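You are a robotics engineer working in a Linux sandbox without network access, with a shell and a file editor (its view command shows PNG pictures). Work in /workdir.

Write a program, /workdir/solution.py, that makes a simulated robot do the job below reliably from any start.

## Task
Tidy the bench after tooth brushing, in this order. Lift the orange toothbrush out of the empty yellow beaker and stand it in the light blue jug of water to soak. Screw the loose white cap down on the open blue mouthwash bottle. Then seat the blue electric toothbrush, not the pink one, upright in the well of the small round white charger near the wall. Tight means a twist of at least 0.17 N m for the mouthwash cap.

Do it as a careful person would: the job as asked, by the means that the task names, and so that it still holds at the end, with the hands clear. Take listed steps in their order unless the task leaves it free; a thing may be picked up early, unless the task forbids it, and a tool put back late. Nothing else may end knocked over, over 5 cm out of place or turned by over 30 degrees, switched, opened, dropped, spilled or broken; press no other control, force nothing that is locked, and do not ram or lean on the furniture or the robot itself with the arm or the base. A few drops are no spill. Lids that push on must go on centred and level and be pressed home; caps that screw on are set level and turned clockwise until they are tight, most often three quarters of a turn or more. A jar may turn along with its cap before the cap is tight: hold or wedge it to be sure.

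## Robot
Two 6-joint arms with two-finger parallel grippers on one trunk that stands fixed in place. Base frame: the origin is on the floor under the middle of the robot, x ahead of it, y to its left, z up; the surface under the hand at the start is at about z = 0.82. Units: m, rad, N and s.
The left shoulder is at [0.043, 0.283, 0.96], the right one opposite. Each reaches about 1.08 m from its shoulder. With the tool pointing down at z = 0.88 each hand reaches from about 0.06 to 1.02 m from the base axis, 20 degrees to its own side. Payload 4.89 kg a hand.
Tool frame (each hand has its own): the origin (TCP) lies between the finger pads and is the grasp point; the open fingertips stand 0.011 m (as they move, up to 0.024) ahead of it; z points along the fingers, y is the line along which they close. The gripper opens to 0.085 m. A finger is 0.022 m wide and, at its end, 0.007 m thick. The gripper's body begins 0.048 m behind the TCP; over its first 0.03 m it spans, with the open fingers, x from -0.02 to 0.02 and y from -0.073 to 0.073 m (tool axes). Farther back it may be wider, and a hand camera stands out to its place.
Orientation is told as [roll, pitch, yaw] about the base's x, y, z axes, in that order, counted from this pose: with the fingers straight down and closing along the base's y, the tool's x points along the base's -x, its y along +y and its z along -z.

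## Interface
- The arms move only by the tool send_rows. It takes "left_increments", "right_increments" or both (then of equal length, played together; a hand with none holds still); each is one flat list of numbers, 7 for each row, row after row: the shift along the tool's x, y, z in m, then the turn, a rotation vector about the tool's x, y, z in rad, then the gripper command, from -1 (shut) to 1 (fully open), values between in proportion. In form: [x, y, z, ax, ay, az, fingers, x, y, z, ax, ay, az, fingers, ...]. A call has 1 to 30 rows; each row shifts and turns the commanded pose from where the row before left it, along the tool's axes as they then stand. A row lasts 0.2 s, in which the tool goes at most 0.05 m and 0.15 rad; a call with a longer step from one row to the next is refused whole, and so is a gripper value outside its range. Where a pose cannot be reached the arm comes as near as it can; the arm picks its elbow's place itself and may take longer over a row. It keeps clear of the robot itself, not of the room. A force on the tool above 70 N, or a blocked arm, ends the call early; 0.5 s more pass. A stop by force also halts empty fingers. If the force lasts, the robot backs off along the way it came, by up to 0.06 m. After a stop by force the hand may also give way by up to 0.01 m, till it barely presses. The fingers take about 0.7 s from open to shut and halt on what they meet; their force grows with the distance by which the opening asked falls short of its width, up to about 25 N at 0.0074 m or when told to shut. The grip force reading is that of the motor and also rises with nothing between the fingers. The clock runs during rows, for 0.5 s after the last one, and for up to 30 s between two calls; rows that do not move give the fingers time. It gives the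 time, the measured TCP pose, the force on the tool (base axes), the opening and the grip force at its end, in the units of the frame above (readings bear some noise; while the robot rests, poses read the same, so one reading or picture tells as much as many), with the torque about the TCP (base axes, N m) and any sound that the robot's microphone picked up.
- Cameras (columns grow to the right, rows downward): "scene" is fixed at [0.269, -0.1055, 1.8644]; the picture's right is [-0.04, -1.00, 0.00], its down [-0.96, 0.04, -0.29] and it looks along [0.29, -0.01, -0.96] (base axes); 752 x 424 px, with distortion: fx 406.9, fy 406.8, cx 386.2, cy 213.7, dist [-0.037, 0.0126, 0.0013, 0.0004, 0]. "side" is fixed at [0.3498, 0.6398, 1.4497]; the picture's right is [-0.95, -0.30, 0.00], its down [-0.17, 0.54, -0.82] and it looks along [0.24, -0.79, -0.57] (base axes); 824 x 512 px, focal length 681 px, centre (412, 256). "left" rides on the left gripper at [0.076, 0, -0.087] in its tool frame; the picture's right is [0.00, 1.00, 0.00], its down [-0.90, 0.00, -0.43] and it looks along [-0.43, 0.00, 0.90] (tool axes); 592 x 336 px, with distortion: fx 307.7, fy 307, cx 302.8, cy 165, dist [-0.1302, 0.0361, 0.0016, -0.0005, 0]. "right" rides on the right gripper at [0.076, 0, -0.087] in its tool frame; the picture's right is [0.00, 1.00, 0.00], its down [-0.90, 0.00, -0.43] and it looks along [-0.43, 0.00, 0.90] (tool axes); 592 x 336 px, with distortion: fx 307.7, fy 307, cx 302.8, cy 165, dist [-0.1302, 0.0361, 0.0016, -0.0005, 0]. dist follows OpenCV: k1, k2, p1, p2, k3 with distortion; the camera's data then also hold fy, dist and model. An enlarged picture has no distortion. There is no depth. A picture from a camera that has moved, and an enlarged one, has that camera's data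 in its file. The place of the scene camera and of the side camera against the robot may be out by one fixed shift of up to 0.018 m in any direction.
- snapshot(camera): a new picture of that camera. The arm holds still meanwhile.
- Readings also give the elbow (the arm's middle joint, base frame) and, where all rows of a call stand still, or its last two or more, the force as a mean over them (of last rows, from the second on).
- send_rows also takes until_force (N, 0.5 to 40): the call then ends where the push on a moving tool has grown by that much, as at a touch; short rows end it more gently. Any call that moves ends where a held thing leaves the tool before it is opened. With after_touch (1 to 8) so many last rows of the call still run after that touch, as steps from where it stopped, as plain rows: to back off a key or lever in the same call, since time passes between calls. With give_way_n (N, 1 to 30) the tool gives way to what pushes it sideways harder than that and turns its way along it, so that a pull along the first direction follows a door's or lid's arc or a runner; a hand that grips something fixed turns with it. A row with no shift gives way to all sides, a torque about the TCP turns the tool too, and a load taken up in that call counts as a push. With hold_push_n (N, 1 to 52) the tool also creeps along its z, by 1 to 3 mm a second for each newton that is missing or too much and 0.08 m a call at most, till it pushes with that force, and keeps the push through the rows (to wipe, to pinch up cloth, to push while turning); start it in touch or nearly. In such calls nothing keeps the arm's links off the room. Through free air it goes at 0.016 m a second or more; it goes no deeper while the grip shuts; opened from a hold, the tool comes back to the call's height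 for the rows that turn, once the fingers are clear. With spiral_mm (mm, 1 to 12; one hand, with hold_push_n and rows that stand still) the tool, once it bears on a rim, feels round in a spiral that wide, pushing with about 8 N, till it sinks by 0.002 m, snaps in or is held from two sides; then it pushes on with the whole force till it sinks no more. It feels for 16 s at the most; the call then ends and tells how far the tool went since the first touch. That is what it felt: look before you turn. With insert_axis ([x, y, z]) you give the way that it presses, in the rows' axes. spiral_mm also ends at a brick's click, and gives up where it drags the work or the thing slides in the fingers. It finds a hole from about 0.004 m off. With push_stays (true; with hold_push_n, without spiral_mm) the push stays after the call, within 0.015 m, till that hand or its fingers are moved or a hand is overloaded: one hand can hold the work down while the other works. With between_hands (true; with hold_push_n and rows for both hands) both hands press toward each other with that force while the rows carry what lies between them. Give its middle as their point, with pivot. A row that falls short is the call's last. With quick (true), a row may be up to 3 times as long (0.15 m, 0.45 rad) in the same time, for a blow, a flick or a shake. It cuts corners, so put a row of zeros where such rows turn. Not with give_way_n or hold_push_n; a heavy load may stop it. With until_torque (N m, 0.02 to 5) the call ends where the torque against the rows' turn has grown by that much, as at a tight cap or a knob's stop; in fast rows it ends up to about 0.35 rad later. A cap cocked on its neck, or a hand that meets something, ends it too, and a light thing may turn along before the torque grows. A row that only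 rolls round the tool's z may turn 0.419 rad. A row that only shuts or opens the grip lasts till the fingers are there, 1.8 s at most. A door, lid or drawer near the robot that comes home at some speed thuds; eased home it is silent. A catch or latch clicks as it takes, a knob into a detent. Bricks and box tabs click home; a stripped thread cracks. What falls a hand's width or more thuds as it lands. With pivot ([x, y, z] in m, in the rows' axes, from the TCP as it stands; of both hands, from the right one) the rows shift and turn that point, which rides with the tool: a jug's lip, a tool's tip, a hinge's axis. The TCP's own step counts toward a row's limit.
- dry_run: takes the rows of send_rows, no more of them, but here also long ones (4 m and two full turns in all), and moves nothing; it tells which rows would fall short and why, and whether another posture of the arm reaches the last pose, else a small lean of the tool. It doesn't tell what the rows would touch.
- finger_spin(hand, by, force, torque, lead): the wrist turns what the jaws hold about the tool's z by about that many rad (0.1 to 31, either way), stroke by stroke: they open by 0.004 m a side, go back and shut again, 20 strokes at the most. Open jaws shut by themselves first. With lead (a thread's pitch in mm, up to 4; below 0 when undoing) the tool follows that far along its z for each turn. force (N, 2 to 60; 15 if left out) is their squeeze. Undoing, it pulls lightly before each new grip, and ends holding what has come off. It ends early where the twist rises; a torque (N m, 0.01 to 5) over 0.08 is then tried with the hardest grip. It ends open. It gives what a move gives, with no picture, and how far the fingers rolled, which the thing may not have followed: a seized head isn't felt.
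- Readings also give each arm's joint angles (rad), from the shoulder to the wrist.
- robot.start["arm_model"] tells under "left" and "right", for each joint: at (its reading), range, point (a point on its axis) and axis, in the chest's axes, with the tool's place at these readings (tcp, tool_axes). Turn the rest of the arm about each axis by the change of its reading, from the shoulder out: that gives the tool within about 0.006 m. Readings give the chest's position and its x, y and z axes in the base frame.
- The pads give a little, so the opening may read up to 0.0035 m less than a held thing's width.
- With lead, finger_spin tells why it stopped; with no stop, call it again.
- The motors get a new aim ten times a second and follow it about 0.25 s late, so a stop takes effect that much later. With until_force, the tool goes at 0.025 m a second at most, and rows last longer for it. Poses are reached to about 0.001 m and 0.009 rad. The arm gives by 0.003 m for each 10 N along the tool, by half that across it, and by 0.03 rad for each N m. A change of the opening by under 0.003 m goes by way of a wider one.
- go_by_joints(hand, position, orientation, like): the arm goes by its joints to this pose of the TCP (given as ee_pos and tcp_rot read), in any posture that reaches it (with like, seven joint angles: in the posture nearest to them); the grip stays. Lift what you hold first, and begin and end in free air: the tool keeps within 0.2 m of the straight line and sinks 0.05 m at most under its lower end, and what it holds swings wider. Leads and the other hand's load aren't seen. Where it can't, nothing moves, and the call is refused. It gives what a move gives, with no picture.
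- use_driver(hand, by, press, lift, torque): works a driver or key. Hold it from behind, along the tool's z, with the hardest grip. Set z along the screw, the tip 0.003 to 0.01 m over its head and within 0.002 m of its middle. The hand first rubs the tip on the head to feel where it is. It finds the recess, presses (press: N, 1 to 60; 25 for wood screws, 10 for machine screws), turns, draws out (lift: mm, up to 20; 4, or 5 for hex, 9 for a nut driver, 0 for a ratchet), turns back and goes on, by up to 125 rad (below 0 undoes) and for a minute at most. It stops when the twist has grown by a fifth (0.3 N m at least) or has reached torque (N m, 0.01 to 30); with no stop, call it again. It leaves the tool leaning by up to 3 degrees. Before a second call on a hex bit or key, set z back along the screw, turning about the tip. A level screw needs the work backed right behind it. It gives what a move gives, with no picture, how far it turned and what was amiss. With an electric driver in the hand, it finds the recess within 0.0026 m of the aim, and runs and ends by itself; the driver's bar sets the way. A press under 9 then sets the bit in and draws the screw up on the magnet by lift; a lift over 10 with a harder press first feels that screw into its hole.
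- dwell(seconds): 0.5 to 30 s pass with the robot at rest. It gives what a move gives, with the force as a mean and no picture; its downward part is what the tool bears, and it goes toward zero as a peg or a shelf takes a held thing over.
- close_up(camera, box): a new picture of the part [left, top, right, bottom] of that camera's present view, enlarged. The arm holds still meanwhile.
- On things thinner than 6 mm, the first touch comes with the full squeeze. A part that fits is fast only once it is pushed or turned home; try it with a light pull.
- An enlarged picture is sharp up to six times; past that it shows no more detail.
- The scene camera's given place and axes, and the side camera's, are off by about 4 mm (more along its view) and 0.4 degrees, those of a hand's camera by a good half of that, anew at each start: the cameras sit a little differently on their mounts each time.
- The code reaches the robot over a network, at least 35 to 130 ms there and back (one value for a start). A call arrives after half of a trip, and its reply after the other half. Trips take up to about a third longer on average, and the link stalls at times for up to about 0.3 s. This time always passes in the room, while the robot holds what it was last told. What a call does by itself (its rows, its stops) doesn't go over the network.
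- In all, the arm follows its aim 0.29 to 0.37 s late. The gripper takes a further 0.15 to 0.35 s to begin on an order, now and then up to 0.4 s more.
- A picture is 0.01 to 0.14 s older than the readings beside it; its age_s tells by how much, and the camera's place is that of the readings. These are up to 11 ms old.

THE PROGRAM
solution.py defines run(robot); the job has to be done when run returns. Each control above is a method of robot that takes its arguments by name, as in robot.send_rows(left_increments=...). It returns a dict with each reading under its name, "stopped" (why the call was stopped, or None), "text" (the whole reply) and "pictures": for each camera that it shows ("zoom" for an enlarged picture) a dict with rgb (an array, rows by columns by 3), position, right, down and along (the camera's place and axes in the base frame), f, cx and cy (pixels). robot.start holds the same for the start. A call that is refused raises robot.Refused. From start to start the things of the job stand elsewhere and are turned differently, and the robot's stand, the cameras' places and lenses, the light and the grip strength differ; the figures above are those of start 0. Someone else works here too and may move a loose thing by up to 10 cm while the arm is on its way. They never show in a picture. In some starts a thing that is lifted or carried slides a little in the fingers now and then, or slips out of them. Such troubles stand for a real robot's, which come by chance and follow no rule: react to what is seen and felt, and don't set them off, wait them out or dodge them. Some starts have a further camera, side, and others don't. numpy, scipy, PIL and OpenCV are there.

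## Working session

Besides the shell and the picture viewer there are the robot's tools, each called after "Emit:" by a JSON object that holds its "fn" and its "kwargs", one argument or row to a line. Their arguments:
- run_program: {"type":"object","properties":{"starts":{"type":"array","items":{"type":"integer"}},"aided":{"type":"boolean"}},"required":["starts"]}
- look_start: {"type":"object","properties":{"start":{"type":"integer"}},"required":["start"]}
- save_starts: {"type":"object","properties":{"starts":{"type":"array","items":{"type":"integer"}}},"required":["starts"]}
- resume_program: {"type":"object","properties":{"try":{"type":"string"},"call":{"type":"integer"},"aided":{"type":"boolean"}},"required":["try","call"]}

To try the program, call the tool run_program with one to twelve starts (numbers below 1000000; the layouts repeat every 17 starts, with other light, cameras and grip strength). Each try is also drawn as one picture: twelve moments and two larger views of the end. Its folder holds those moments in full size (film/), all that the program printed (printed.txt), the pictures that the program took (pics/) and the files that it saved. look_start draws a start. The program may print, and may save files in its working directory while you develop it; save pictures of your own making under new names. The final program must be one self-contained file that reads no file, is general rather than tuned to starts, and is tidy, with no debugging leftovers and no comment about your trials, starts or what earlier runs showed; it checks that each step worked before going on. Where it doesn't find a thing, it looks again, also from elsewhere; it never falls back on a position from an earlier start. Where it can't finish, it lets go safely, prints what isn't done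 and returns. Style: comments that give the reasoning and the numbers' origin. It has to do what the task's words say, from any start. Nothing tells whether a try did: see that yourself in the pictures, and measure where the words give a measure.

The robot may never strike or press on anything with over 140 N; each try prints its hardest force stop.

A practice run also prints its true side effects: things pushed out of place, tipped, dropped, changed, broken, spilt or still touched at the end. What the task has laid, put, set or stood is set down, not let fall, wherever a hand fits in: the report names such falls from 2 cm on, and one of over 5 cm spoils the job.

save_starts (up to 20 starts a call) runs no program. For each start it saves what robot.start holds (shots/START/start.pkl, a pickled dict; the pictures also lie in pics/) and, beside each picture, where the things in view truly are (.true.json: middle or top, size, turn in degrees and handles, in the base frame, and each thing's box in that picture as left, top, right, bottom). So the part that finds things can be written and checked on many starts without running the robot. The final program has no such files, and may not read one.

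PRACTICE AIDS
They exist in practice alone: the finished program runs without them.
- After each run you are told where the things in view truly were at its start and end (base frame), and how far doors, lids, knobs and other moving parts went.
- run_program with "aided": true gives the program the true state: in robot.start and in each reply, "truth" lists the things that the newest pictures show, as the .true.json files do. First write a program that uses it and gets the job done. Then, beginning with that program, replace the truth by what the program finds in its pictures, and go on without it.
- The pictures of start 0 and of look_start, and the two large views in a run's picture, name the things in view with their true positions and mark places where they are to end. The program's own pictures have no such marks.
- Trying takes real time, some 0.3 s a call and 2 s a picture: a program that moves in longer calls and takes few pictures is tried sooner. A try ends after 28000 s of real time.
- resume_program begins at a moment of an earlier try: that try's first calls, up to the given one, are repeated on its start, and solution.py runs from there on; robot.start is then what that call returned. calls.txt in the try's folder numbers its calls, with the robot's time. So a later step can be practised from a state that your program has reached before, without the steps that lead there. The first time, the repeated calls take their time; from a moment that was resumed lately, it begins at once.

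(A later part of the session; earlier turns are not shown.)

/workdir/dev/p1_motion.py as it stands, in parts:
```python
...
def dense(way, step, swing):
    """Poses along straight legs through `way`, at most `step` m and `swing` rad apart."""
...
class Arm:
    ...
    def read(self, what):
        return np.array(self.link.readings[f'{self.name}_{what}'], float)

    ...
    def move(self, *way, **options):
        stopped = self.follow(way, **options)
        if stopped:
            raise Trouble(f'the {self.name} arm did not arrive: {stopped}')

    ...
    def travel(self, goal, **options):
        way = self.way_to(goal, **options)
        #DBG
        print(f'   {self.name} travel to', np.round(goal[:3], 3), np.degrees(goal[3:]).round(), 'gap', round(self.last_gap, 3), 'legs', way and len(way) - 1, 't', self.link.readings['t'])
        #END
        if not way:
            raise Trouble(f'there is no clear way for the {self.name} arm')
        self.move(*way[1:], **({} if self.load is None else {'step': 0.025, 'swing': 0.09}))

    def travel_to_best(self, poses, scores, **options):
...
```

```bash
cd /workdir && cat dev/dbg.py dev/p1b_things.py dev/p2_vision.py
```

```text
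#DBG
import pickle, time
LOG=[];SCORES={};TRUTH={}
def dump():
    pickle.dump(LOG,open('log.pkl','wb'))
def note_truth(reply):
    for t in reply.get('truth') or []:
        n,size=t['name'],t.get('size',[0])
        if n=='mouthwash cap' and max(size)>.034 or n=='mouthwash bottle' and max(size)>.13: continue
        if n=='electric toothbrush':
            if 'pink' not in TRUTH and round(t['centre'][1]*1000)%10==5: TRUTH['pink']=t
            if 'pink' in TRUTH and np.linalg.norm(np.subtract(t['centre'],TRUTH['pink']['centre']))<.01: continue
        TRUTH[n]=t
def truth(n):
    t=TRUTH.get({'jug':'jug','bottle':'mouthwash bottle','cap':'mouthwash cap','charger':'toothbrush charger well','orange toothbrush':'toothbrush'}.get(n,n))
    return t and (t.get('centre',t.get('top')),t.get('yaw'),t.get('tilt'))
np.set_printoptions(precision=4,suppress=True,linewidth=160)
#END


# ---------------------------------------------------------------------------
# The things of the job. Sizes are measured off close pictures of them. Hues are
# in degrees, in pictures balanced so that the bench comes out grey.
# ---------------------------------------------------------------------------
class Colour(NamedTuple):
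    hue: float
    spread: float       # half way to the nearest hue on the bench that is not meant
    vivid: float        # least saturation


class Disc(NamedTuple):
    """A round thing, known by one level circle on it."""
    name: str
    radius: float
    height: float
    shade: str          # the circle's inside against its outside: 'light', 'dark' or 'colour'
    colour: Colour      # None for white or grey
    outline: tuple      # (radius, top) of the posts that cover the thing


class Rod(NamedTuple):
    """A brush: gripped near one end, stood on the other."""
    name: str
    colour: Colour
    radius: float
    grip: float         # from the end it will stand on to where it is gripped
    length: float
    opening: float      # of the fingers as they come and go
    angles: tuple       # between fingers and brush, the best first
    lean: float         # away from the hand as it is let go
    plain: tuple        # a stretch of even colour and thickness, counted from that end

    def ends(self, thick, thin):
        """The end to stand on and the other one, from the ends of the coloured part."""
        if self is ORANGE:
            return thick + self.length * unit(thin - thick), thick
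        foot = np.array([*(thick + thin)[:2] / 2, BENCH])
        return foot, foot + self.length * UP


JUG = Disc('jug', 0.0495, BENCH + 0.15, 'colour', Colour(203, 12, 0.14), ((0.052, BENCH + 0.15), (0.09, BENCH + 0.13)))
MOUTH = Disc('bottle', 0.0105, BENCH + 0.108, 'dark', Colour(194, 10, 0.3), ((0.022, BENCH + 0.08), (0.015, BENCH + 0.112)))
CAP = Disc('cap', 0.015, BENCH + 0.018, 'light', None, ((0.015, BENCH + 0.018),))
WELL = Disc('charger', 0.0168, BENCH + 0.04, 'dark', None, ((0.04, BENCH + 0.025), (0.022, BENCH + 0.04)))
ORANGE = Rod('orange toothbrush', Colour(29, 8, 0.52), 0.006, 0.162, 0.182, 0.04, (45, 55, 65, 75), 6, (0.135, 0.175))
ELECTRIC = Rod('electric toothbrush', Colour(214, 9, 0.22), 0.0143, 0.138, 0.243, 0.05, (48, 58, 40), 0, (0.03, 0.1))


# ---------------------------------------------------------------------------
# Pictures. Only the hand cameras are used: they go where the view is clear,
# and the robot can measure their mounting error itself.
# ---------------------------------------------------------------------------
def blur(image, sigma):
    return cv2.GaussianBlur(image, (0, 0), sigma)


class View:
    """One picture without its distortion, and where it was taken from."""

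    def __init__(self, picture, arm, robot_balls):
        self.arm = arm
        self.stated = (np.array(picture['position'], float),
                       np.column_stack([picture['right'], picture['down'], picture['along']]))
        # The stated centre counts from the picture's corner, OpenCV's from the first pixel's middle.
        self.lens = np.array([[picture['f'], 0, picture['cx'] - 0.5],
                              [0, picture.get('fy', picture['f']), picture['cy'] - 0.5], [0, 0, 1]])
        self.rgb = np.asarray(picture['rgb'], np.float32)[..., :3]
        if picture.get('dist') is not None:
            self.rgb = cv2.undistort(self.rgb, self.lens, np.array(picture['dist'], float))
        self.grey = np.log(self.rgb.mean(2) + 8)         # in logs, edges look alike in any light
        self.clear = np.ones_like(self.grey)             # 0 where the robot hides the room
        self.clear[:2], self.clear[-2:], self.clear[:, :2], self.clear[:, -2:] = 0, 0, 0, 0
        for ball, depth in zip(robot_balls, self.local(robot_balls[:, :3])[:, 2]):
            if depth > ball[3] + 0.01:
                centre = self.pixels(ball[:3]).clip(-9999, 9999).astype(int)
                cv2.circle(self.clear, tuple(centre.tolist()), int(self.lens[0, 0] * (ball[3] + 0.003) / depth), 0, -1)

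    def shows(self, colour):
        """How well each pixel matches a colour, from 0 to 1, once the bench is made grey."""
        hue, saturation, _ = cv2.split(cv2.cvtColor(blur(self.rgb, 0.7) / self.arm.tint, cv2.COLOR_RGB2HSV))
        if colour is None:
            return ((0.22 - saturation) / 0.1).clip(0, 1)
        off = np.abs((hue - colour.hue + 180) % 360 - 180)
        return ((colour.spread - off) / 4 + 0.5).clip(0, 1) * ((saturation - colour.vivid) / 0.12 + 0.5).clip(0, 1)

    def frame(self, mount=None):
        (position, axes), mount = self.stated, self.arm.mount if mount is None else mount
        return position + axes @ mount[:3], axes @ Rotation.from_rotvec(mount[3:]).as_matrix()

    @property
    def position(self):
        return self.frame()[0]

    def local(self, points):
        position, axes = self.frame()
        return (np.asarray(points) - position) @ axes

    def pixels(self, points):
        seen = self.local(points) @ self.lens.T
        return seen[..., :2] / np.maximum(seen[..., 2:], 1e-6)

    def rays(self, pixels, mount=None):
        pixels = np.asarray(pixels, float)
        flat = np.concatenate([pixels, np.ones_like(pixels[..., :1])], -1)
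        return flat @ np.linalg.inv(self.lens).T @ self.frame(mount)[1].T

    def at_height(self, pixels, height, mount=None):
        position, rays = self.frame(mount)[0], self.rays(pixels, mount)
        return position + rays * ((height - position[2]) / rays[..., 2])[..., None]

    def on(self, grid, image):
        """The image as it lies on a plane in the room."""
        position, axes = self.frame()
        warp = self.lens @ axes.T @ np.column_stack([grid.across, grid.down, grid.corner - position])
        return cv2.warpPerspective(image, warp, grid.size, flags=cv2.INTER_LINEAR | cv2.WARP_INVERSE_MAP)


class Grid:
    """A raster of square cells on a plane; by default level, columns along x and rows along y."""

    def __init__(self, middle, extent, cell, across=(1, 0, 0), down=(0, 1, 0)):
        self.cell, self.across, self.down = cell, cell * np.array(across, float), cell * np.array(down, float)
        self.size = tuple(2 * int(round(e / cell)) + 1 for e in np.broadcast_to(extent, 2))
        self.corner = np.asarray(middle, float) - self.size[0] // 2 * self.across - self.size[1] // 2 * self.down

    def point(self, row, column):
        return self.corner + np.multiply.outer(row, self.down) + np.multiply.outer(column, self.across)


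def peak(score):
    """Row and column of the highest score, to a fraction of a cell, and that score."""
    index = np.array(np.unravel_index(np.argmax(score), score.shape))
    best, fine = float(score[tuple(index)]), index.astype(float)
    for axis, step in enumerate(np.eye(2, dtype=int)):
        if 0 < index[axis] < score.shape[axis] - 1:
            before, after = score[tuple(index - step)], score[tuple(index + step)]
            fine[axis] += (after - before) / (2 * (2 * best - before - after) + 1e-12)
    return (*fine, best)


def calibrate(views):
    """The camera's shift and turn off its stated place, from the bench's marbling.

    The stated place is some 2 mm and 0.25 degrees off. Views with the hand turned
    different ways then disagree on where a patch of bench lies; the true mount is
    the one that makes them agree.
    """
    grid, half, slack = Grid([0.5, np.mean([v.position[1] for v in views]), BENCH], (0.25, 0.45), 0.001), 20, 10
    plans = []
    for view in views:
        grey, clear = view.on(grid, view.grey), view.on(grid, view.clear)
        marbling = blur(grey, 1.2) - blur(grey, 7)
        # Marbling is faint. Strong contrast belongs to things, which stand off the plane.
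        spoilt = ((np.abs(marbling) > 0.12) | (clear < 1)).astype(np.uint8)
        plans.append((marbling, cv2.dilate(spoilt, np.ones((2 * half + 5,) * 2, np.uint8))))
    matches, edge = [], half + slack
    for (a, (first, spoilt_a)), (b, (second, spoilt_b)) in itertools.combinations(zip(views, plans), 2):
        spots = []
        for r, c in itertools.product(range(edge, grid.size[1] - edge, 30), range(edge, grid.size[0] - edge, 30)):
            if not (spoilt_a[r, c] or spoilt_b[r, c]):
                row, column, score = peak(cv2.matchTemplate(second[r - edge:r + edge, c - edge:c + edge],
                                                            first[r - half:r + half, c - half:c + half],
                                                            cv2.TM_CCOEFF_NORMED))
                if score > 0.6:
                    spots.append([grid.point(r, c), grid.point(r + row - slack, c + column - slack)])
        if spots:
            matches.append((a, a.pixels(np.array(spots)[:, 0]), b, b.pixels(np.array(spots)[:, 1])))
    spread = np.array([0.0025] * 3 + [deg(0.25)] * 3)

    def misfit(unknown):
        gaps = [a.at_height(in_a, BENCH, unknown * spread) - b.at_height(in_b, BENCH, unknown * spread)
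                for a, in_a, b, in_b in matches]
        return np.concatenate([*(gap[:, :2].ravel() / 0.002 for gap in gaps), unknown])
    fit = least_squares(misfit, np.zeros(6), loss='soft_l1', f_scale=0.5)
    #DBG
    print('   calibrate', sum(len(m[1]) for m in matches), (fit.x * spread * 1000).round(1), np.median(np.abs(fit.fun)).round(2))
    #END
    return fit.x * spread


def stereo(a, b):
    """Heights of what view a shows, from a view b taken level beside it.

    Laid flat on the bench, the two pictures differ only where something stands
    off it: by base * h / (H - h) along the line between the cameras, H being their
    height. Returns the grid and a height for each cell, NaN where there is no match.
    """
    base, above, cell = apart(a.position, b.position), a.position[2] - BENCH, 0.0018
    along = heading(bearing(b.position - a.position))
    # Search from the floor up to 0.31 m above the bench.
    least, most = (int(base * h / (above - h) / cell) for h in (-BENCH - 0.1, 0.31))
    grid = Grid(a.at_height(a.lens[:2, 2], BENCH) - along * most * cell / 2, (0.55 + most * cell / 2, 0.45), cell,
                along, np.cross(UP, along))
    plans, clear = [], [view.on(grid, view.clear) >= 1 for view in (a, b)]
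    for seed, view in enumerate((a, b)):
        logs = np.log(view.rgb + 8)
        plan = view.on(grid, logs - np.median(logs[view.clear > 0], 0)) * 90 + 170
        noise = np.random.default_rng(seed).integers(0, 255, plan.shape)    # hidden parts must match nothing
        plans.append(np.where(clear[seed][..., None], plan, noise).clip(0, 255).astype(np.uint8))
    matcher = cv2.StereoSGBM_create(least, (most - least) // 16 * 16 + 16, 5, P1=150, P2=1200, disp12MaxDiff=1,
                                    preFilterCap=31, uniquenessRatio=15, speckleWindowSize=40, speckleRange=2)
    shift = matcher.compute(*plans) / 16
    rows, columns = np.indices(shift.shape)
    sound = (shift >= least) & clear[0] & clear[1][rows, (columns - shift).astype(int).clip(0, grid.size[0] - 1)]
    return grid, np.where(sound, BENCH + above * shift * cell / (base + shift * cell), np.nan).astype(np.float32)


def surface_points(row):
    """Points on whatever stands on the bench, from a row of views.

    One pair alone makes stray points. A point is kept where two pairs or more
    agree on it, and more agree than see through it to something lower.
    """
    pairs = [(a.position, *stereo(a, b)) for a, b in [*zip(row, row[1:]), *zip(row[1:], row)]]
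    points = []
    for eye, grid, heights in pairs:
        rows, columns = np.nonzero(heights > BENCH + 0.012)
        points.append(eye + (grid.point(rows, columns) - eye) * ((eye[2] - heights[rows, columns]) / (eye[2] - BENCH))[:, None])
    points = np.vstack(points)
    points = points[np.unique((points / 0.003).astype(int) @ [1, 2000, 4000000], return_index=True)[1]]
    agree, doubt = np.zeros((2, len(points)))
    for eye, grid, heights in pairs:
        flat = eye + (points - eye) * ((eye[2] - BENCH) / (eye[2] - points[:, 2:]))
        cells = [(flat - grid.corner) @ step / grid.cell ** 2 for step in (grid.down, grid.across)]
        highest = cv2.dilate(np.nan_to_num(heights, nan=-1), np.ones((3, 3), np.uint8))
        here, near = (ndimage.map_coordinates(image, cells, order=0, cval=np.nan) for image in (heights, highest))
        agree += np.fmin(np.abs(here - points[:, 2]), np.abs(near - points[:, 2])) < 0.007
        doubt += np.isfinite(here) & (near < points[:, 2] - 0.012)
    points = points[(agree >= 3) & (agree > doubt)]
    # The stray points that are left come in specks far smaller than a brush head.
    cells = ((points - points.min(0)) / 0.006).astype(int)
    filled = np.zeros(cells.max(0) + 1, bool)
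    filled[tuple(cells.T)] = True
    cluster = ndimage.label(filled, np.ones((3, 3, 3)))[0][tuple(cells.T)]
    return points[np.bincount(cluster)[cluster] >= 30]


def bench_tint(views):
    """The bench's colour in this camera and light. It fills the brighter part of a survey picture."""
    pixels = np.vstack([view.rgb[view.clear > 0][::7] for view in views])
    return np.median(pixels[pixels.sum(1) > np.percentile(pixels.sum(1), 60)], 0)


def overlay(views, grid, images):
    """The mean of the images as laid on a plane: what is on that plane comes out sharp.

    Where only one of many views sees a cell, the mean there is toned down.
    """
    seen = sum(view.on(grid, view.clear) for view in views)
    total = sum(view.on(grid, image * view.clear) for view, image in zip(views, images))
    return total / np.maximum(seen, min(len(views), 3))


def face(view, disc):
    """An image in which the disc is lighter than what surrounds it."""
    return view.shows(disc.colour) if disc.shade == 'colour' else view.grey * (1 if disc.shade == 'light' else -1)


def find_discs(views, disc, middle, extent):
    """The places within `extent` of `middle` where the disc fits, the best first.

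    The score is the share of its outline along which the picture's slope points to
    the centre, so it does not depend on the light; the colour inside weighs it.
    """
    cells = 8                                           # to the radius
    grid = Grid([*middle[:2], disc.height], np.add(extent, disc.radius), disc.radius / cells)
    colours, slopes, seen = [view.shows(disc.colour) for view in views], 0, 0
    for view, colour in zip(views, colours):
        pixel = np.linalg.norm(view.position - [*middle[:2], disc.height]) / view.lens[0, 0]
        image = blur(face(view, disc), max(0.4, grid.cell / pixel / 3))
        slope = np.array(np.gradient(blur(view.on(grid, image), 0.8)))
        # Where a white thing should be, anything coloured is just in the way.
        weight = cv2.erode(view.on(grid, view.clear * (1 if disc.colour else colour)), np.ones((3, 3), np.uint8))
        slopes, seen = slopes + weight * slope / np.sqrt(np.sum(slope ** 2, 0) + 0.015 ** 2), seen + weight
    slopes /= np.maximum(seen, min(len(views), 3))
    offsets = np.mgrid[-cells - 2:cells + 3, -cells - 2:cells + 3].astype(np.float32)
    radii = np.hypot(*offsets) + 1e-6
    ring = np.exp(-(radii - cells) ** 2)
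    score = -sum(cv2.filter2D(slope, -1, ring * offset / radii / ring.sum(), borderType=cv2.BORDER_CONSTANT)
                 for slope, offset in zip(slopes, offsets))
    score *= (2 * blur(overlay(views, grid, colours), cells / 2)).clip(0, 1)
    spots = []
    while len(spots) < 12 and score.max() > 0.3:
        row, column, best = peak(score)
        spots.append(grid.point(row, column))
        cv2.circle(score, (int(column), int(row)), 2 * cells, 0, -1)
        #DBG
        SCORES[tuple(spots[-1])] = round(best, 2)
        #END
    return spots


def edges(view, image, starts, ends):
    """Where the image falls most steeply on each line from start to end; hidden lines are left out."""
    shares = np.linspace(0, 1, 61)
    pixels = view.pixels(starts[:, None] + (ends - starts)[:, None] * shares[:, None])
    profile, clear = (ndimage.map_coordinates(i, pixels[..., ::-1].transpose(2, 0, 1), order=1) for i in (image, view.clear))
    fall = -ndimage.gaussian_filter1d(profile, 2, axis=1, order=1, mode='nearest')
    # The middle of the steepest stretch is steadier than its one steepest step.
    nearby = np.abs(np.arange(len(shares)) - fall.argmax(1)[:, None]) <= 6
    weight = (fall - 0.6 * fall.max(1, keepdims=True)).clip(0) * nearby + 1e-12
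    share = weight @ shares / weight.sum(1)
    return (starts + (ends - starts) * share[:, None])[(clear.min(1) > 0.99) & (fall.max(1) > 0.002)]


def fit_disc(view, disc, spot):
    """The disc's centre from its edge in an enlarged picture; None unless that edge is a true circle."""
    spokes = turn(UP, np.linspace(0, 2 * np.pi, 90, endpoint=False)) @ [disc.radius, 0, 0]
    rim = edges(view, blur(face(view, disc), 1), spot + 0.8 * spokes, spot + 1.2 * spokes)[:, :2]
    if len(rim) < 40:
        return None
    fit = least_squares(lambda c: (np.linalg.norm(rim - c[:2], axis=1) - c[2]) / disc.radius,
                        [*spot[:2], disc.radius], loss='cauchy', f_scale=0.015)
    #DBG
    print('     fit', disc.name, fit.x, 'on', np.sum(np.abs(fit.fun) < 0.025), 'of', len(rim))
    #END
    if np.sum(np.abs(fit.fun) < 0.025) < 40 or abs(fit.x[2] / disc.radius - 1) > 0.12:
        return None
    return np.array([*fit.x[:2], spot[2]])


def crossing(views, points):
    """Where the lines of sight to the points meet, and by how much they miss it."""
    aside = [np.eye(3) - np.outer(*[unit(point - view.position)] * 2) for view, point in zip(views, points)]
    spot = np.linalg.solve(sum(aside), sum(a @ point for a, point in zip(aside, points)))
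    return spot, max(np.linalg.norm(a @ (spot - point)) for a, point in zip(aside, points))


def flanks(view, a, b):
    """Stations along the line from a to b, and the direction across it in this view."""
    stations = np.linspace(a, b, 40)
    return stations, unit(np.cross(b - a, stations - view.position))


def still_there(view, colour, a, b, radius):
    """Whether the colour fills the outline of a rod from a to b, and ends there."""
    stations, across = flanks(view, a, b)
    image, shares = view.shows(colour), []
    for offset in (0.4 * radius, 1.1 * radius + 0.005):
        pixels = view.pixels(np.vstack([stations + offset * across, stations - offset * across]))[:, ::-1].T
        seen = ndimage.map_coordinates(view.clear, pixels, order=0)
        shares.append(ndimage.map_coordinates(image, pixels, order=1) @ seen / max(seen.sum(), 10))
    #DBG
    print('     still_there', np.round(shares, 2))
    #END
    return shares[0] - shares[1] > 0.5


def fit_rod(view, colour, a, b, radius):
    """The axis of a rod that lies near the line from a to b, as two points, or None.

    Lines of sight that graze a rod pass its axis at one radius: its two edges
    give its bearing, their spacing its distance.
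    """
    stations, across = flanks(view, a, b)
    image = view.shows(colour)
    sides = [edges(view, image, stations + side * (radius - 0.004) * across, stations + side * (radius + 0.004) * across)
             for side in (1, -1)]
    if min(map(len, sides)) < 15:
        return None
    sights, signs = unit(np.vstack(sides) - view.position), np.repeat([1, -1], list(map(len, sides)))
    frame = np.array([across[0], unit(np.cross(across[0], b - a))])

    def ends(shift):
        return np.array([a, b]) + shift.reshape(2, 2) @ frame

    def misfit(shift):
        first, second = ends(shift)
        return (unit(np.cross(second - first, sights)) @ (view.position - first) - signs * radius) / 0.0001
    fit = least_squares(misfit, np.zeros(4), loss='cauchy', x_scale=0.001)
    #DBG
    print('     fit_rod', fit.x * 1000, 'on', np.sum(np.abs(fit.fun) < 2), 'of', len(sights))
    #END
    return ends(fit.x) if np.mean(np.abs(fit.fun) < 2) > 0.6 else None


def find_rod(views, rod, middle, extent, cell):
    """The ends of the rod's coloured part, its thicker end first, or None.

    The cells that have its colour in nearly all views make up its body.
    """
    images = [view.shows(rod.colour) for view in views]
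    heights = np.arange(BENCH, BENCH + 0.21, cell)
    grid = Grid([*middle[:2], 0], extent, cell)
    body = np.array([overlay(views, Grid([*middle[:2], z], extent, cell), images) for z in heights]) > 0.72
    # A white patch or key parts the colour; bridge such gaps.
    labels = ndimage.label(ndimage.maximum_filter(body, int(0.02 / cell)))[0][body]
    layers, rows, columns = np.nonzero(body)
    points, sizes = grid.point(rows, columns) + np.outer(heights[layers], UP), np.bincount(labels)
    for label in np.argsort(-sizes)[:5]:
        own = points[labels == label]
        if len(own) < 30:
            break
        centre = own.mean(0)
        axes = np.linalg.svd(own - centre, full_matrices=False)[2]
        along, aside = (own - centre) @ axes[0], (own - centre) @ axes[2]
        ends = np.percentile(along, [0.2, 99.8])
        #DBG
        print('   rod',rod.name,len(own),(centre+np.outer(ends,axes[0])).round(4).tolist(),'len',np.ptp(ends).round(3),'std',((own-centre)@axes.T).std(0).round(4),'skew',ends.sum().round(3))
        #END
        if 0.05 < np.ptp(ends) < 0.26 and aside.std() < 0.012:
            return centre + np.outer(ends[np.argsort(np.abs(ends))], axes[0])
    return None
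```

```bash
cd /workdir && cat dev/p3_sight.py; cat tools/off.py tools/build.py tools/mont.py
```

```text
# ---------------------------------------------------------------------------
# Looking
# ---------------------------------------------------------------------------
HEADINGS = deg(np.arange(-180, 180, 15))


class Missing(Trouble):
    """A thing is not to be seen near where it was: the bench must be surveyed again."""


class Sight:
    """Takes the cameras where they see, and keeps the room's map up to date."""

    def __init__(self, link, room, arms):
        self.link, self.room, self.arms = link, room, arms
        self.spots = {}             # for each thing, where it may be, the likeliest first

    def picture(self, arm, spot=None, extent=None):
        """A picture from where the arm stands, enlarged on `extent` around `spot` if that is given."""
        box = None
        if spot is not None:
            lens = self.link.robot.start['pictures'][arm.name]
            local = (spot - arm.to_base(CAMERA_AT)) @ camera_axes(arm.pose)
            flat = local[:2] / local[2]
            middle = [lens['cx'], lens['cy']] + lens['f'] * flat * (1 + lens['dist'][0] * flat @ flat)
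            size = np.array(lens['rgb'].shape[1::-1])
            # Enlarging shows no more detail past six times.
            half = size * max(1.15 * lens['f'] * extent / local[2] / size[1], 1 / 12)
            if half[1] < size[1] / 2.5:
                middle = middle.clip(half, size - half)
                box = np.round([*(middle - half), *(middle + half)]).astype(int).tolist()
        if box:
            picture = self.link.call('close_up', camera=arm.name, box=box)['pictures']['zoom']
        else:
            picture = self.link.call('snapshot', camera=arm.name)['pictures'][arm.name]
        balls = np.vstack([arm.body(arm.pose)[0][0], arm.other.balls])
        #DBG
        LOG.append(dict(arm=arm.name, picture=picture, balls=balls, spot=spot, pose=arm.pose, mount=arm.mount, tint=arm.tint, truth=dict(TRUTH), by=[f.name for f in __import__('traceback').extract_stack()[-5:-1]], t=self.link.readings['t']))
        #END
        return View(picture, arm, balls)

    def survey(self):
        """Look over the whole bench, find the things of the job roughly, and map the rest."""
        views, points = [], []
        self.arms[0].park()
        for arm in self.arms[::-1]:
            def shot(x, y, z, yaw, slant):
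                arm.travel(view_pose(np.array([x, y * arm.side, z]), 0, deg(yaw), deg(slant)))
                return self.picture(arm)
            # From 0.5 m up, a row over the front of the bench and one over its middle see all
            # of it, up to the wall. Steps of 0.08 m keep neighbours alike enough to match.
            arm.asked, stations = FULL_OPEN, np.arange(0.48, -0.01, -0.08)
            front = [shot(0.3, y, 1.33, 0, 22) for y in stations]
            back = [shot(0.58, y, 1.33, 0, 33) for y in stations[::-1]]
            turned = [shot(0.45, y, 1.28, yaw * arm.side, 15) for y, yaw in ((0.4, -70), (0.15, 70))]
            arm.park()
            if arm.tint is None:
                arm.tint, arm.mount = bench_tint(front), calibrate(front[1::2] + turned)
            views += front + back + turned
            points += [surface_points(front), surface_points(back)]
        points = np.vstack(points)
        far = points[:, 0]
        self.room.wall = np.median(far[far > np.percentile(far, 99.5) - 0.04])

        def solid(disc, spot):      # a true disc has points at its own height, and few above
            heights = points[np.hypot(*(points - spot)[:, :2].T) < disc.radius + 0.008, 2] - disc.height
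            return np.sum(np.abs(heights) < 0.007) > max(50, np.sum(heights > 0.02))
        whole = np.array([0.65, 0.0]), (0.45, 0.7)
        for thing in (JUG, MOUTH, CAP, WELL, ORANGE, ELECTRIC):
            self.room.posts.pop(thing.name, None)
            if isinstance(thing, Disc):
                self.spots[thing.name] = [s for s in find_discs(views, thing, *whole) if solid(thing, s)][:3]
                for spot in self.spots[thing.name][:1]:
                    self.room.stand(thing, spot)
            else:
                ends = find_rod(views, thing, *whole, 0.004)
                self.spots[thing.name] = [] if ends is None else [ends.mean(0)]
            #DBG
            print('  survey', thing.name, [(s.round(3).tolist(), SCORES.get(tuple(s))) for s in self.spots[thing.name]], truth(thing.name))
            #END
        self.room.chart(points)
        #DBG
        print('  wall', self.room.wall); LOG.append(dict(points=points.astype(np.float32)))
        #END

    def nearest_arm(self, thing):
        if not self.spots[thing.name]:
            raise Missing(f'the {thing.name} is not to be seen')
        return self.arms[int(self.spots[thing.name][0][1] < 0)]

    def vantage(self, arm, thing, spot, radius, poses, wishes=0):
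        """Go to the one of `poses` that has a clear view of `radius` around the spot and suits best."""
        axes = tool_axes(poses)
        eyes = poses[:, :3] + axes @ CAMERA_AT
        local = np.einsum('ni,nij->nj', spot - eyes, camera_axes(poses))
        # The picture spans 44 degrees to each side and 28 up and down.
        framed = (np.abs(local[:, :2]) + radius < local[:, 2:] * np.tan(deg([38, 26]))).all(1)
        shares = np.linspace(0.07, 0.85, 25)[:, None]
        cone = np.concatenate([spot + shares * (eyes - spot)[:, None],
                               np.broadcast_to(radius * (1 - shares), (len(poses), len(shares), 1))], 2)
        in_tool = np.concatenate([np.einsum('nki,nij->nkj', cone[..., :3] - poses[:, None, :3], axes), cone[..., 3:]], 2)
        own = np.vstack([hand_balls(arm.asked or arm.width), *([] if arm.load is None else [arm.load])])
        own = own[own[:, 2] > -0.08]                    # the rest is behind the camera
        sight = np.minimum.reduce([self.room.gap(cone, (thing.name, 'bench')), gap_to_balls(in_tool, own),
                                   gap_to_balls(cone, arm.other.balls)])
        gap = arm.gaps(poses, width=arm.asked or None, load=arm.load)
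        effort = 0.03 * np.abs(wrap(poses[:, 3] - arm.pose[3])) + 0.1 * np.linalg.norm(poses[:, :3] - arm.pose[:3], axis=1)
        scores = 20 * gap.clip(max=0.03) + 40 * sight.clip(max=0.002) + wishes - effort
        arm.travel_to_best(poses, np.where(framed & (gap > 0.008), scores, -np.inf))

    def approach(self, arm, thing, spot, radius, distance, slant, earlier):
        """Aim the camera at the spot, near the wished distance and slant, from a side not yet used."""
        arm.asked = FULL_OPEN
        choices = np.array(list(itertools.product(distance + np.array([0, 0.06, 0.13]), HEADINGS, deg([4, 14, 24, 34, 44]))))
        poses = np.array([view_pose(spot, *choice) for choice in choices])
        wishes = -1.5 * (choices[:, 0] - distance) - 0.4 * np.abs(choices[:, 2] - deg(slant))
        for view in earlier:
            between = np.arccos((camera_axes(poses)[:, :, 2] @ unit(spot - view.position)).clip(-1, 1))
            wishes -= 3 * (deg(1.3 * slant) - between).clip(0)
        self.vantage(arm, thing, spot, radius, poses, wishes)

    def spot_disc(self, arm, disc, guess):
        """The disc as seen from where the arm stands: (view, centre), or None.

        It is first sought where it was, then as far off as someone may have moved it.
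        """
        close = disc.radius + 0.012
        for extent in (0.012, 0.115):
            view = self.picture(arm, guess, disc.radius + extent)
            for spot in find_discs([view], disc, guess, extent)[:2]:
                enlarged = view if apart(spot, guess) < 0.008 and extent < 0.1 else self.picture(arm, spot, close)
                centre = fit_disc(enlarged, disc, spot)
                if centre is not None:
                    return enlarged, centre
        return None

    def disc(self, arm, disc):
        """The disc's centre, from two enlarged pictures taken from different sides."""
        for guess in self.spots[disc.name]:
            tried, sightings = [], []
            for _ in range(4 if guess is self.spots[disc.name][0] else 2):
                self.approach(arm, disc, guess, disc.radius, 0.2 + 2 * disc.radius, 8 if disc is JUG else 20, tried)
                found = self.spot_disc(arm, disc._replace(height=guess[2]), guess)
                tried.append(found[0] if found else self.picture(arm))
                if not found:
                    continue
                guess = found[1]
                for view, centre in sightings:
                    spot, miss = crossing([view, found[0]], [centre, guess])
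                    #DBG
                    print('  disc', disc.name, arm.name, spot, 'miss', round(miss * 1000, 2), truth(disc.name))
                    #END
                    if miss < 0.001 + disc.radius / 30 and abs(spot[2] - disc.height) < 0.003 + disc.radius / 4:
                        return self.note(disc, spot)
                sightings.append(found)
        raise Missing(f'the {disc.name} is not to be seen')

    def note(self, disc, spot):
        self.spots[disc.name] = [spot]
        self.room.stand(disc, spot)
        return spot

    def glance(self, arm, disc):
        """A last look at a disc by a hand that holds something, and so keeps its pitch."""
        known = self.spots[disc.name][0]
        ring = itertools.product(HEADINGS, deg([-20, 20]), (0.1, 0.16, 0.22, 0.3), np.arange(0.08, 0.33, 0.04))
        poses = np.array([make_pose(known - back * heading(yaw + aside) + rise * UP, yaw, arm.pose[4])
                          for yaw, aside, back, rise in ring])
        sights = known - poses[:, :3] - tool_axes(poses) @ CAMERA_AT
        self.vantage(arm, disc, known, disc.radius, poses, -0.5 * unit(sights)[:, 2] - np.linalg.norm(sights, axis=1))
        found = self.spot_disc(arm, disc._replace(height=known[2]), known)
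        #DBG
        print('  glance', disc.name, found and found[1], known, truth(disc.name))
        #END
        if not found:
            raise Missing(f'the {disc.name} is no longer to be seen')
        # One slanting view is less exact than the two from above: it counts only if the thing has moved.
        return known if apart(found[1], known) < 0.002 + disc.radius / 10 else self.note(disc, found[1])

    def rod(self, arm, rod):
        """The ends of a brush, from three sides: the one it is to stand on, and the other."""
        for guess in self.spots[rod.name]:
            views = []
            for _ in range(5):
                self.approach(arm, rod, guess, 0.004, 0.3, 30, views[-2:])
                views.append(self.picture(arm))
                ends = find_rod(views[-3:], rod, guess, 0.2, 0.002) if len(views) > 2 else None
                if ends is not None:
                    foot, top = rod.ends(*ends)
                    #DBG
                    print('  rod', rod.name, foot, top, 'mid', (foot + top) / 2, truth(rod.name))
                    #END
                    self.spots[rod.name] = [ends.mean(0)]
                    self.room.lay(rod, foot, top)
                    self.room.chart(self.room.points)
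                    return foot, top
        raise Missing(f'the {rod.name} is not to be seen')
import pickle,sys,time,re
src=''.join(open(f'/workdir/dev/{n}.py').read() for n in('p1_motion','dbg','p1b_things','p2_vision'))
exec(compile(src,'dev','exec'))
np.set_printoptions(precision=4,suppress=True,linewidth=160)
def survey_views(run):
    log=pickle.load(open(f'/workdir/runs/{run}/log.pkl','rb'))
    class Rb: start=log[0][1]
    link=Link(Rb);room=Room();L,R=Arm('left',link,room),Arm('right',link,room);L.other,R.other=R,L
    A={'left':L,'right':R};out=[];truth={}
    for tag,h,pic,rd,tr in log[1:]:
        link.readings=rd
        v=View(pic,A[h],np.vstack([a.body(a.pose)[0][0] for a in(L,R)]));v.tag=tag;out.append(v)
        for t in tr or []: truth[t['name'],tuple(np.round(t.get('centre',t.get('top',[0,0,0])),2))]=t
    for a in(L,R):
        vs=[v for v in out if v.arm is a and v.tag=='cal'];fr=[v for v in out if v.arm is a and v.tag=='front']
        a.mount=calibrate(vs+fr[1:-1:(4 if a is L else 2)]);a.tint=bench_tint(fr)
    return out,L,R,truth
"""build.py [final]: concatenate the parts into solution.py"""
import sys,re
s=''.join(open(f'/workdir/dev/{n}.py').read() for n in('p1_motion','dbg','p1b_things','p2_vision','p3_sight','p4_job'))
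if 'final' in sys.argv: s=re.sub(r'^ *#DBG\n.*?^ *#END\n','',s,flags=re.S|re.M)
open('/workdir/solution.py','w').write(s);compile(s,'solution.py','exec');print(s.count('\n'),'lines')
import sys,cv2,numpy as np
def mont(files,cols,out,w=None,labels=None):
    ims=[cv2.imread(f) if isinstance(f,str) else f for f in files]
    if w is None: w=ims[0].shape[1]
    ims=[cv2.resize(i,(w,int(i.shape[0]*w/i.shape[1])),interpolation=cv2.INTER_AREA if w<i.shape[1] else cv2.INTER_CUBIC) for i in ims]
    h=max(i.shape[0] for i in ims)
    rows=(len(ims)+cols-1)//cols
    M=np.zeros((rows*h,cols*w,3),np.uint8)
    for k,i in enumerate(ims):
        i=i.copy()
        l=labels[k] if labels else (files[k][-32:] if isinstance(files[k],str) else str(k))
        cv2.putText(i,l,(3,14),0,0.45,(0,0,0),3);cv2.putText(i,l,(3,14),0,0.45,(0,255,255),1)
        M[k//cols*h:k//cols*h+i.shape[0],k%cols*w:k%cols*w+w]=i
    cv2.imwrite(out,M)
if __name__=='__main__':
    mont(sys.argv[4:],int(sys.argv[2]),sys.argv[1],int(sys.argv[3]))
```

```bash
cd /workdir && cat dev/p4_job.py; ls runs/009_start9 runs/009_start9/film
```

```text
# ---------------------------------------------------------------------------
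# The job
# ---------------------------------------------------------------------------
BOTTLE_RADIUS = 0.022
SHUT_CAP = CAP._replace(name='bottle', height=BENCH + 0.112, outline=MOUTH.outline)
OVER_CAP = 0.011        # the TCP over the cap's top: the pads then cover 13 of its 18 mm
# Side holds on the bottle as (height, pitch): camera underneath, or on top. Both
# keep the hand just off the bench and its pads below the bottle's shoulder.
HOLDS = ((BENCH + 0.053, deg(58)), (BENCH + 0.05, deg(-70)))
STROKE = 5              # steps of HEADINGS, 75 degrees: more would swing the hand into the other
TIGHT = 0.22            # N m; the job asks for 0.17, and the wrist reads to about 0.03


class Job:
    def __init__(self, robot):
        self.link, self.room = Link(robot), Room()
        self.arms = left, right = Arm('left', self.link, self.room), Arm('right', self.link, self.room)
        left.other, right.other = right, left
        self.sight = Sight(self.link, self.room, self.arms)
        self.homes = {}         # for each arm that holds something, the way back to where that was

    # ----- gripping -----
    def take(self, arm, name, widths, load):
        """Shut the fingers, and check by their opening that they hold the thing."""
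        self.homes[arm] = arm.pose
        if not widths[0] < arm.set_fingers(0) < widths[1]:
            width = arm.width
            self.release(arm, FULL_OPEN / 2 + width / 2)
            raise Trouble(f'the fingers shut to {width:.3f} m, so they missed the {name}')
        arm.load = np.c_[arm.to_tool(load[:, :3]), load[:, 3]]
        self.room.posts.pop(name, None)

    def release(self, arm, opening):
        """Open, and draw back along the fingers."""
        arm.set_fingers(opening)
        arm.load = None
        self.homes.pop(arm, None)
        arm.move(backed(arm.pose, 0.06), step=0.015)

    def entry_gaps(self, arm, poses, width, skip, **options):
        """Least gap on the last 0.06 m to each pose, along the fingers."""
        return np.min([arm.gaps(np.array([backed(pose, by) for pose in poses]), width, skip, **options)
                       for by in (0, 0.03, 0.06)], 0)

    # ----- the two brushes -----
    def stances(self, arm, rod, disc, foot, axis, floor):
        """Poses that stand the brush on `floor`, and a score for each; foot and axis are in the tool frame."""
        pitch = np.arctan2(axis[0], axis[2]) - deg(rod.lean)
        poses = np.array([make_pose(floor, yaw, pitch) for yaw in deg(np.arange(-180, 180, 7.5))])
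        poses[:, :3] -= tool_axes(poses) @ foot
        over = np.array([raised(pose, disc.height - floor[2] + 0.02) for pose in poses])
        gaps = np.minimum(self.entry_gaps(arm, poses, rod.opening, (disc.name, rod.name)),
                          arm.gaps(over, rod.opening, (rod.name,)))
        return poses, np.where(gaps > 0.003, gaps.clip(max=0.04), -np.inf)

    def plan_grip(self, arm, rod, disc, foot, top, floor):
        """The clearest grip on the brush from which it can also be stood on `floor`."""
        axis, best = unit(foot - top), (-np.inf, None)
        dip = np.arcsin(-axis[2])
        for rank, angle in enumerate(deg(rod.angles)):
            # The fingers close square to the brush, with the camera on the side of its foot.
            pitch = angle + dip - np.pi / 2
            yaws = deg(np.arange(-180, 180, 7.5)) if dip > deg(85) else [wrap(bearing(axis) + np.pi)]
            poses = np.array([backed(make_pose(foot - rod.grip * axis, yaw, pitch), 0.008) for yaw in yaws])
            # On the bench, the pads' lowest corner must stay 2 mm above it.
            corner = poses[0, 2] - fingertip(0) * np.cos(pitch) - 0.011 * abs(np.sin(pitch))
            poses[:, 2] += max(0, BENCH + 0.002 - corner)
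            gaps = self.entry_gaps(arm, poses, rod.opening, (rod.name,))
            grip, axes = poses[np.argmax(gaps)], tool_axes(poses[np.argmax(gaps)])
            standing = self.stances(arm, rod, disc, (foot - grip[:3]) @ axes, axis @ axes, floor)[1]
            score = min(gaps.max(), standing.max(), 0.02) - 0.002 * rank
            #DBG
            print('    grip', np.degrees(grip[3:]).round(), gaps.max().round(3), 'stand', standing.max().round(3))
            #END
            if gaps.max() > 0.003 and score > best[0]:
                best = score, grip
        if best[1] is None:
            raise Trouble(f'there is no room to take the {rod.name} to the {disc.name}')
        return best[1]

    def stand_brush(self, rod, disc, depth):
        """Take a brush and stand it `depth` below the rim of the jug or the charger."""
        arm = self.sight.nearest_arm(disc)
        arm.other.park()
        rim = self.sight.disc(arm, disc)
        foot, top = self.sight.rod(arm, rod)
        axis = unit(foot - top)
        grip = self.plan_grip(arm, rod, disc, foot, top, rim - depth * UP)
        arm.asked = rod.opening
        arm.travel(backed(grip, 0.06))
        plain = [foot - along * axis for along in rod.plain]
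        if not still_there(self.sight.picture(arm), rod.colour, *plain, rod.radius):
            raise Trouble(f'the {rod.name} has been moved')
        arm.move(grip, step=0.015)
        arm.settle(grip)
        self.take(arm, rod.name, (rod.radius, 2 * rod.radius + 0.004), beads(foot - rod.radius * axis, top, rod.radius, 0.012))
        foot, axis = arm.to_tool(foot), axis @ arm.axes
        #DBG
        self.probe(arm, rod, foot, axis, 'taken')
        #END
        arm.move(raised(grip, 0.045), step=0.012)
        #DBG
        self.probe(arm, rod, foot, axis, 'lifted')
        #END
        poses, scores = self.stances(arm, rod, disc, foot, axis, rim - depth * UP)
        if abs(poses[0, 4] - arm.pose[4]) > deg(10):    # swing the brush upright, high above everything
            arm.travel(make_pose([*arm.pose[:2], 1.2], arm.pose[3], poses[0, 4]))
        rim = self.sight.glance(arm, disc)
        poses, scores = self.stances(arm, rod, disc, foot, axis, rim - depth * UP)
        scores -= 0.003 * np.abs(wrap(poses[:, 3] - arm.pose[3]))
        goal = poses[arm.travel_to_best(np.array([raised(pose, depth + 0.02) for pose in poses]), scores)]
        arm.settle(raised(goal, depth + 0.012))
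        #DBG
        self.probe(arm, rod, foot, axis, 'over')
        #END
        stopped = arm.follow([raised(goal, 0.035)], step=0.005, until_force=3) if depth > 0.05 else None
        stopped = stopped or arm.feel_down(arm.pose[2] - goal[2] + 0.01, 2.5)
        #DBG
        self.probe(arm, rod, foot, axis, 'down'); print('  short by', arm.pose[2] - goal[2])
        #END
        if not stopped or abs(arm.pose[2] - goal[2]) > 0.015:
            raise Trouble(f'the {rod.name} did not reach the floor of the {disc.name}')
        self.release(arm, rod.opening)
        self.room.posts[rod.name] = [(*rim[:2], disc.radius + 0.02 * bool(rod.lean), rim[2] - depth + rod.length)]
        #DBG
        self.sight.picture(arm); print('  end', truth(rod.name), truth(disc.name))
        #END

    #DBG
    def probe(self, arm, rod, foot, axis, tag):
        a, b = (arm.to_base(foot - along * axis) for along in rod.plain)
        v = self.sight.picture(arm)
        f = fit_rod(v, rod.colour, a, b, rod.radius)
        t = truth(rod.name)
        print('  probe', tag, 'believed mid', arm.to_base(foot - axis * rod.length / 2), 'true', t, 'in tool', t and arm.to_tool(t[0]), 'w', arm.width)
    #END

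    def soak_brush(self):
        self.stand_brush(ORANGE, JUG, 0.146)

    def dock_brush(self):
        self.stand_brush(ELECTRIC, WELL, 0.026)

    # ----- the cap -----
    def plan_turning(self, turner, spot, holder_balls, cap, want):
        """The yaws at which the cap is picked and each stroke begins, if there is room for both."""
        def poses(point, rise):
            return np.array([make_pose([*point[:2], point[2] + OVER_CAP + rise], yaw, 0) for yaw in HEADINGS])
        neck, skip = np.array([*spot[:2], SHUT_CAP.height]), ('bottle', 'cap')
        gaps = np.minimum(*(turner.gaps(poses(neck, rise), 0.04, skip, other=holder_balls) for rise in (0, 0.04)))
        # A stroke must not cross the wrist's stop, where the last joint's angle jumps.
        roll = turner.linkage.solve(poses(neck, 0))[0][:, 5]
        strokes = np.min([np.roll(gaps, k) for k in range(STROKE + 1)], 0)
        strokes[np.abs(roll - np.roll(roll, STROKE)) > np.pi] = -1
        if strokes.max() < want:
            return None
        bottle = beads([*spot[:2], BENCH + 0.02], [*spot[:2], MOUTH.height - 0.015], BOTTLE_RADIUS + 0.006)
        picks = self.entry_gaps(turner, poses(cap, 0), 0.045, skip, other=np.vstack([holder_balls, bottle]))
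        return HEADINGS[np.argmax(strokes)] if picks.max() >= want else None

    def plan_hold(self, mouth, cap):
        """Which hand holds the bottle, and by what way it brings it to where the other can turn the cap.

        Searches over the holder's place and heading, the shortest carry first; most
        often that is none. Returns the holder, its poses and the yaw at which strokes begin.
        """
        def pose(hold, x, y, k):
            yaw, (height, pitch) = HEADINGS[0] + deg(15) * k, HOLDS[hold]
            spot = np.array([mouth[0] + 0.02 * x, mouth[1] + 0.02 * y, height])
            # The bottle's axis lies 0.01 m ahead of the TCP, where the pads are.
            return make_pose(spot - 0.01 * np.sign(pitch) * heading(yaw), yaw, pitch), spot

        def bottle_gaps(spots):
            return self.room.gap(np.array([beads([*s[:2], BENCH], [*s[:2], MOUTH.height - 0.015], BOTTLE_RADIUS)
                                           for s in spots]), ('bottle', 'bench'))
        front = min(mouth[0], cap[0]) - 0.021           # the bench is known to reach as far as these stand
        steps = [(x, y, 0) for x in (-1, 0, 1) for y in (-1, 0, 1) if x or y] + [(0, 0, 1), (0, 0, -1)]
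        least = min(0.012, bottle_gaps([mouth])[0] - 0.001)
        for want in (0.016, 0.01, 0.005):
            queue, seen = [], set()
            for side, hold in itertools.product(range(2), range(2)):
                grips = np.array([pose(hold, 0, 0, k)[0] for k in range(len(HEADINGS))])
                gaps = self.entry_gaps(self.arms[side], grips, 0.07, ('bottle', 'arm'))
                queue += [(0.01 * hold - min(gap, 0.03), side, hold, [(0, 0, k)]) for k, gap in enumerate(gaps) if gap >= want]
            heapq.heapify(queue)
            while queue and queue[0][0] < 0.35:
                cost, side, hold, path = heapq.heappop(queue)
                holder, (x, y, k) = self.arms[side], path[-1]
                if (side, hold, x, y, k % len(HEADINGS)) in seen:
                    continue
                seen.add((side, hold, x, y, k % len(HEADINGS)))
                here, spot = pose(hold, x, y, k)
                first = self.plan_turning(holder.other, spot, holder.body(here, 2 * BOTTLE_RADIUS)[0][0], cap, want)
                if first is not None:
                    return holder, [pose(hold, *node)[0] for node in path], first
                nodes = [(x + dx, y + dy, k + dk) for dx, dy, dk in steps]
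                poses, spots = map(np.array, zip(*(pose(hold, *node) for node in nodes)))
                free = holder.gaps(poses, 2 * BOTTLE_RADIUS, ('bottle', 'arm')) >= want
                free &= (bottle_gaps(spots) >= least) & (spots[:, 0] >= front)
                free &= np.abs(holder.linkage.solve(poses)[0] - holder.linkage.solve(here[None])[0]).max(1) < 1
                for node, step in itertools.compress(zip(nodes, steps), free):
                    heapq.heappush(queue, (cost + 0.02 * np.linalg.norm(step), side, hold, path + [node]))
        raise Trouble('there is no room to hold the bottle and turn its cap')

    def carry_bottle(self, holder, way):
        """Along the bench, 4 mm above it: if the open bottle slips, it has nowhere to fall."""
        if len(way) > 1:
            holder.move(*(raised(pose, 0.004) for pose in way), step=0.01, swing=0.07)
            holder.feel_down(0.008, 2)

    def pick_cap(self, turner, first):
        cap = self.sight.disc(turner, CAP)
        grips = np.array([make_pose([*cap[:2], CAP.height + OVER_CAP], yaw, 0) for yaw in HEADINGS])
        gaps = self.entry_gaps(turner, grips, 0.045, ('cap',))
        scores = np.where(gaps > 0.002, gaps.clip(max=0.03) - 0.002 * np.abs(wrap(HEADINGS - first)), -np.inf)
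        turner.asked = 0.045
        grip = grips[turner.travel_to_best(np.array([raised(g, 0.06) for g in grips]), scores)]
        found = self.sight.spot_disc(turner, CAP, np.array([*cap[:2], CAP.height]))
        #DBG
        print('  last look', found and found[1], cap)
        #END
        if not found or apart(found[1], cap) > 0.003:
            if found:
                self.sight.note(CAP, found[1])
            raise Trouble('the cap has been moved')
        turner.move(grip, step=0.015)
        turner.settle(grip)
        self.take(turner, 'cap', (0.025, 0.033), np.array([[*cap[:2], CAP.height - 0.006, CAP.radius]]))
        turner.move(raised(grip, 0.03), step=0.012)

    def screw_cap(self, turner, mouth, first):
        def at(height):
            return make_pose([*mouth[:2], height], first, 0)
        on_rim = MOUTH.height + 0.018 + OVER_CAP
        turner.travel(at(on_rim + 0.03), skip=('bottle',))
        turner.move(at(on_rim + 0.012))
        turner.settle(at(on_rim + 0.012))
        #DBG
        self.sight.picture(turner); t = truth('cap'); print('  cap over', t, t and turner.to_tool(t[0]), truth('bottle'))
        #END
        turner.feel_down(0.03, 2.5)
        touch = turner.pose[2]
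        r = turner.send([np.zeros(6)] * 3, hold_push_n=8, spiral_mm=4)
        #DBG
        self.sight.picture(turner); print('  touch', touch - on_rim, 'sank', touch - turner.pose[2], turner.pose, truth('cap'), r['text'].split('\n')[-1][:300])
        #END
        turned = 0
        while turned < deg(900):
            before = turner.pose[3]
            stopped = turner.send([[0, 0, 0, 0, 0, deg(7.5)]] * 2 * STROKE, hold_push_n=5, until_torque=TIGHT)['stopped']
            turned += wrap(before - turner.pose[3])
            #DBG
            print('  stroke', np.degrees(turned).round(), turner.pose[:3], turner.read('ft_force'), turner.read('torque')[2], turner.other.read('torque')[2])
            #END
            if stopped:
                break
            height = max(turner.pose[2], SHUT_CAP.height + OVER_CAP)
            turner.set_fingers(0.04)
            turner.move(at(height))
            turner.settle(at(height))
            if not 0.025 < turner.set_fingers(0) < 0.033:
                raise Trouble('the cap is no longer on the neck')
        #DBG
        for _ in range(3): self.link.call('dwell', seconds=0.5); print('   twist', turner.read('torque')[2], turner.other.read('torque')[2])
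        #END
        self.release(turner, 0.045)

    def cap_bottle(self):
        looker = self.sight.nearest_arm(MOUTH)
        looker.other.park()
        mouth = self.sight.disc(looker, MOUTH)
        self.sight.nearest_arm(CAP)
        #DBG
        t0 = time.time()
        #END
        holder, way, first = self.plan_hold(mouth, self.sight.spots['cap'][0])
        turner = holder.other
        #DBG
        print('  hold', holder.name, len(way), way[0][:3], np.degrees(way[0][3:]), way[-1][:3], np.degrees(way[-1][3:]), 'first', np.degrees(first), 'time', round(time.time() - t0, 1))
        #END
        turner.park()
        holder.asked = 0.07
        holder.travel(backed(way[0], 0.06))
        shoulder = [np.array([*mouth[:2], BENCH + height]) for height in (0.055, 0.07)]
        if not still_there(self.sight.picture(holder), MOUTH.colour, *shoulder, BOTTLE_RADIUS):
            raise Trouble('the bottle has been moved')
        holder.move(way[0], step=0.012)
        self.take(holder, 'bottle', (0.039, 0.047), np.array([[*mouth[:2], BENCH + 0.05, BOTTLE_RADIUS]]))
        neck = holder.to_tool(mouth)
        self.carry_bottle(holder, way)
        self.sight.note(MOUTH, holder.to_base(neck))
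        mouth = self.sight.disc(turner, MOUTH)
        self.pick_cap(turner, first)
        self.screw_cap(turner, mouth, first)
        self.sight.spots['bottle'] = [np.array([*mouth[:2], SHUT_CAP.height])]
        self.sight.disc(turner, SHUT_CAP)
        turner.park()
        self.carry_bottle(holder, way[::-1])
        self.sight.note(MOUTH, holder.to_base(neck))
        self.release(holder, 0.07)


def run(robot):
    job = Job(robot)
    #DBG
    try:
        job.sight.survey()
        for step in (job.soak_brush, job.cap_bottle, job.dock_brush):
            for attempt in range(2):
                try:
                    step(); print('DONE', step.__name__, job.link.readings['t']); break
                except Trouble as e:
                    print('TROUBLE', step.__name__, e)
                    for a in job.arms:
                        if a.load is not None: job.sight.picture(a); job.release(a, .07)
                    job.sight.survey()
        for a in job.arms: a.park()
    finally: dump()
    #END
runs/009_start9:
calls.txt
film
film.png
log.pkl
pics
printed.txt
solution.py

runs/009_start9/film:
00_0s.png
01_6s.png
02_19s.png
03_25s.png
04_39s.png
05_53s.png
06_65s.png
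07_71s.png
08_86s.png
09_117s.png
10_131s.png
11_137s.png
```

```bash
cd /workdir && python3 - <<'E'
import re
p='dev/p1_motion.py';s=open(p).read()
s=s.replace("""        self.move(*way[1:], **({} if self.load is None else {'step': 0.025, 'swing': 0.09}))
""","""        step, swing = (0.04, 0.13) if self.load is None else (0.025, 0.09)
        self.move(*dense(way, step, swing)[1:], step=0.045, swing=0.14)
""")
open(p,'w').write(s)
E
python3 tools/build.py
```

```text
1411 lines
```

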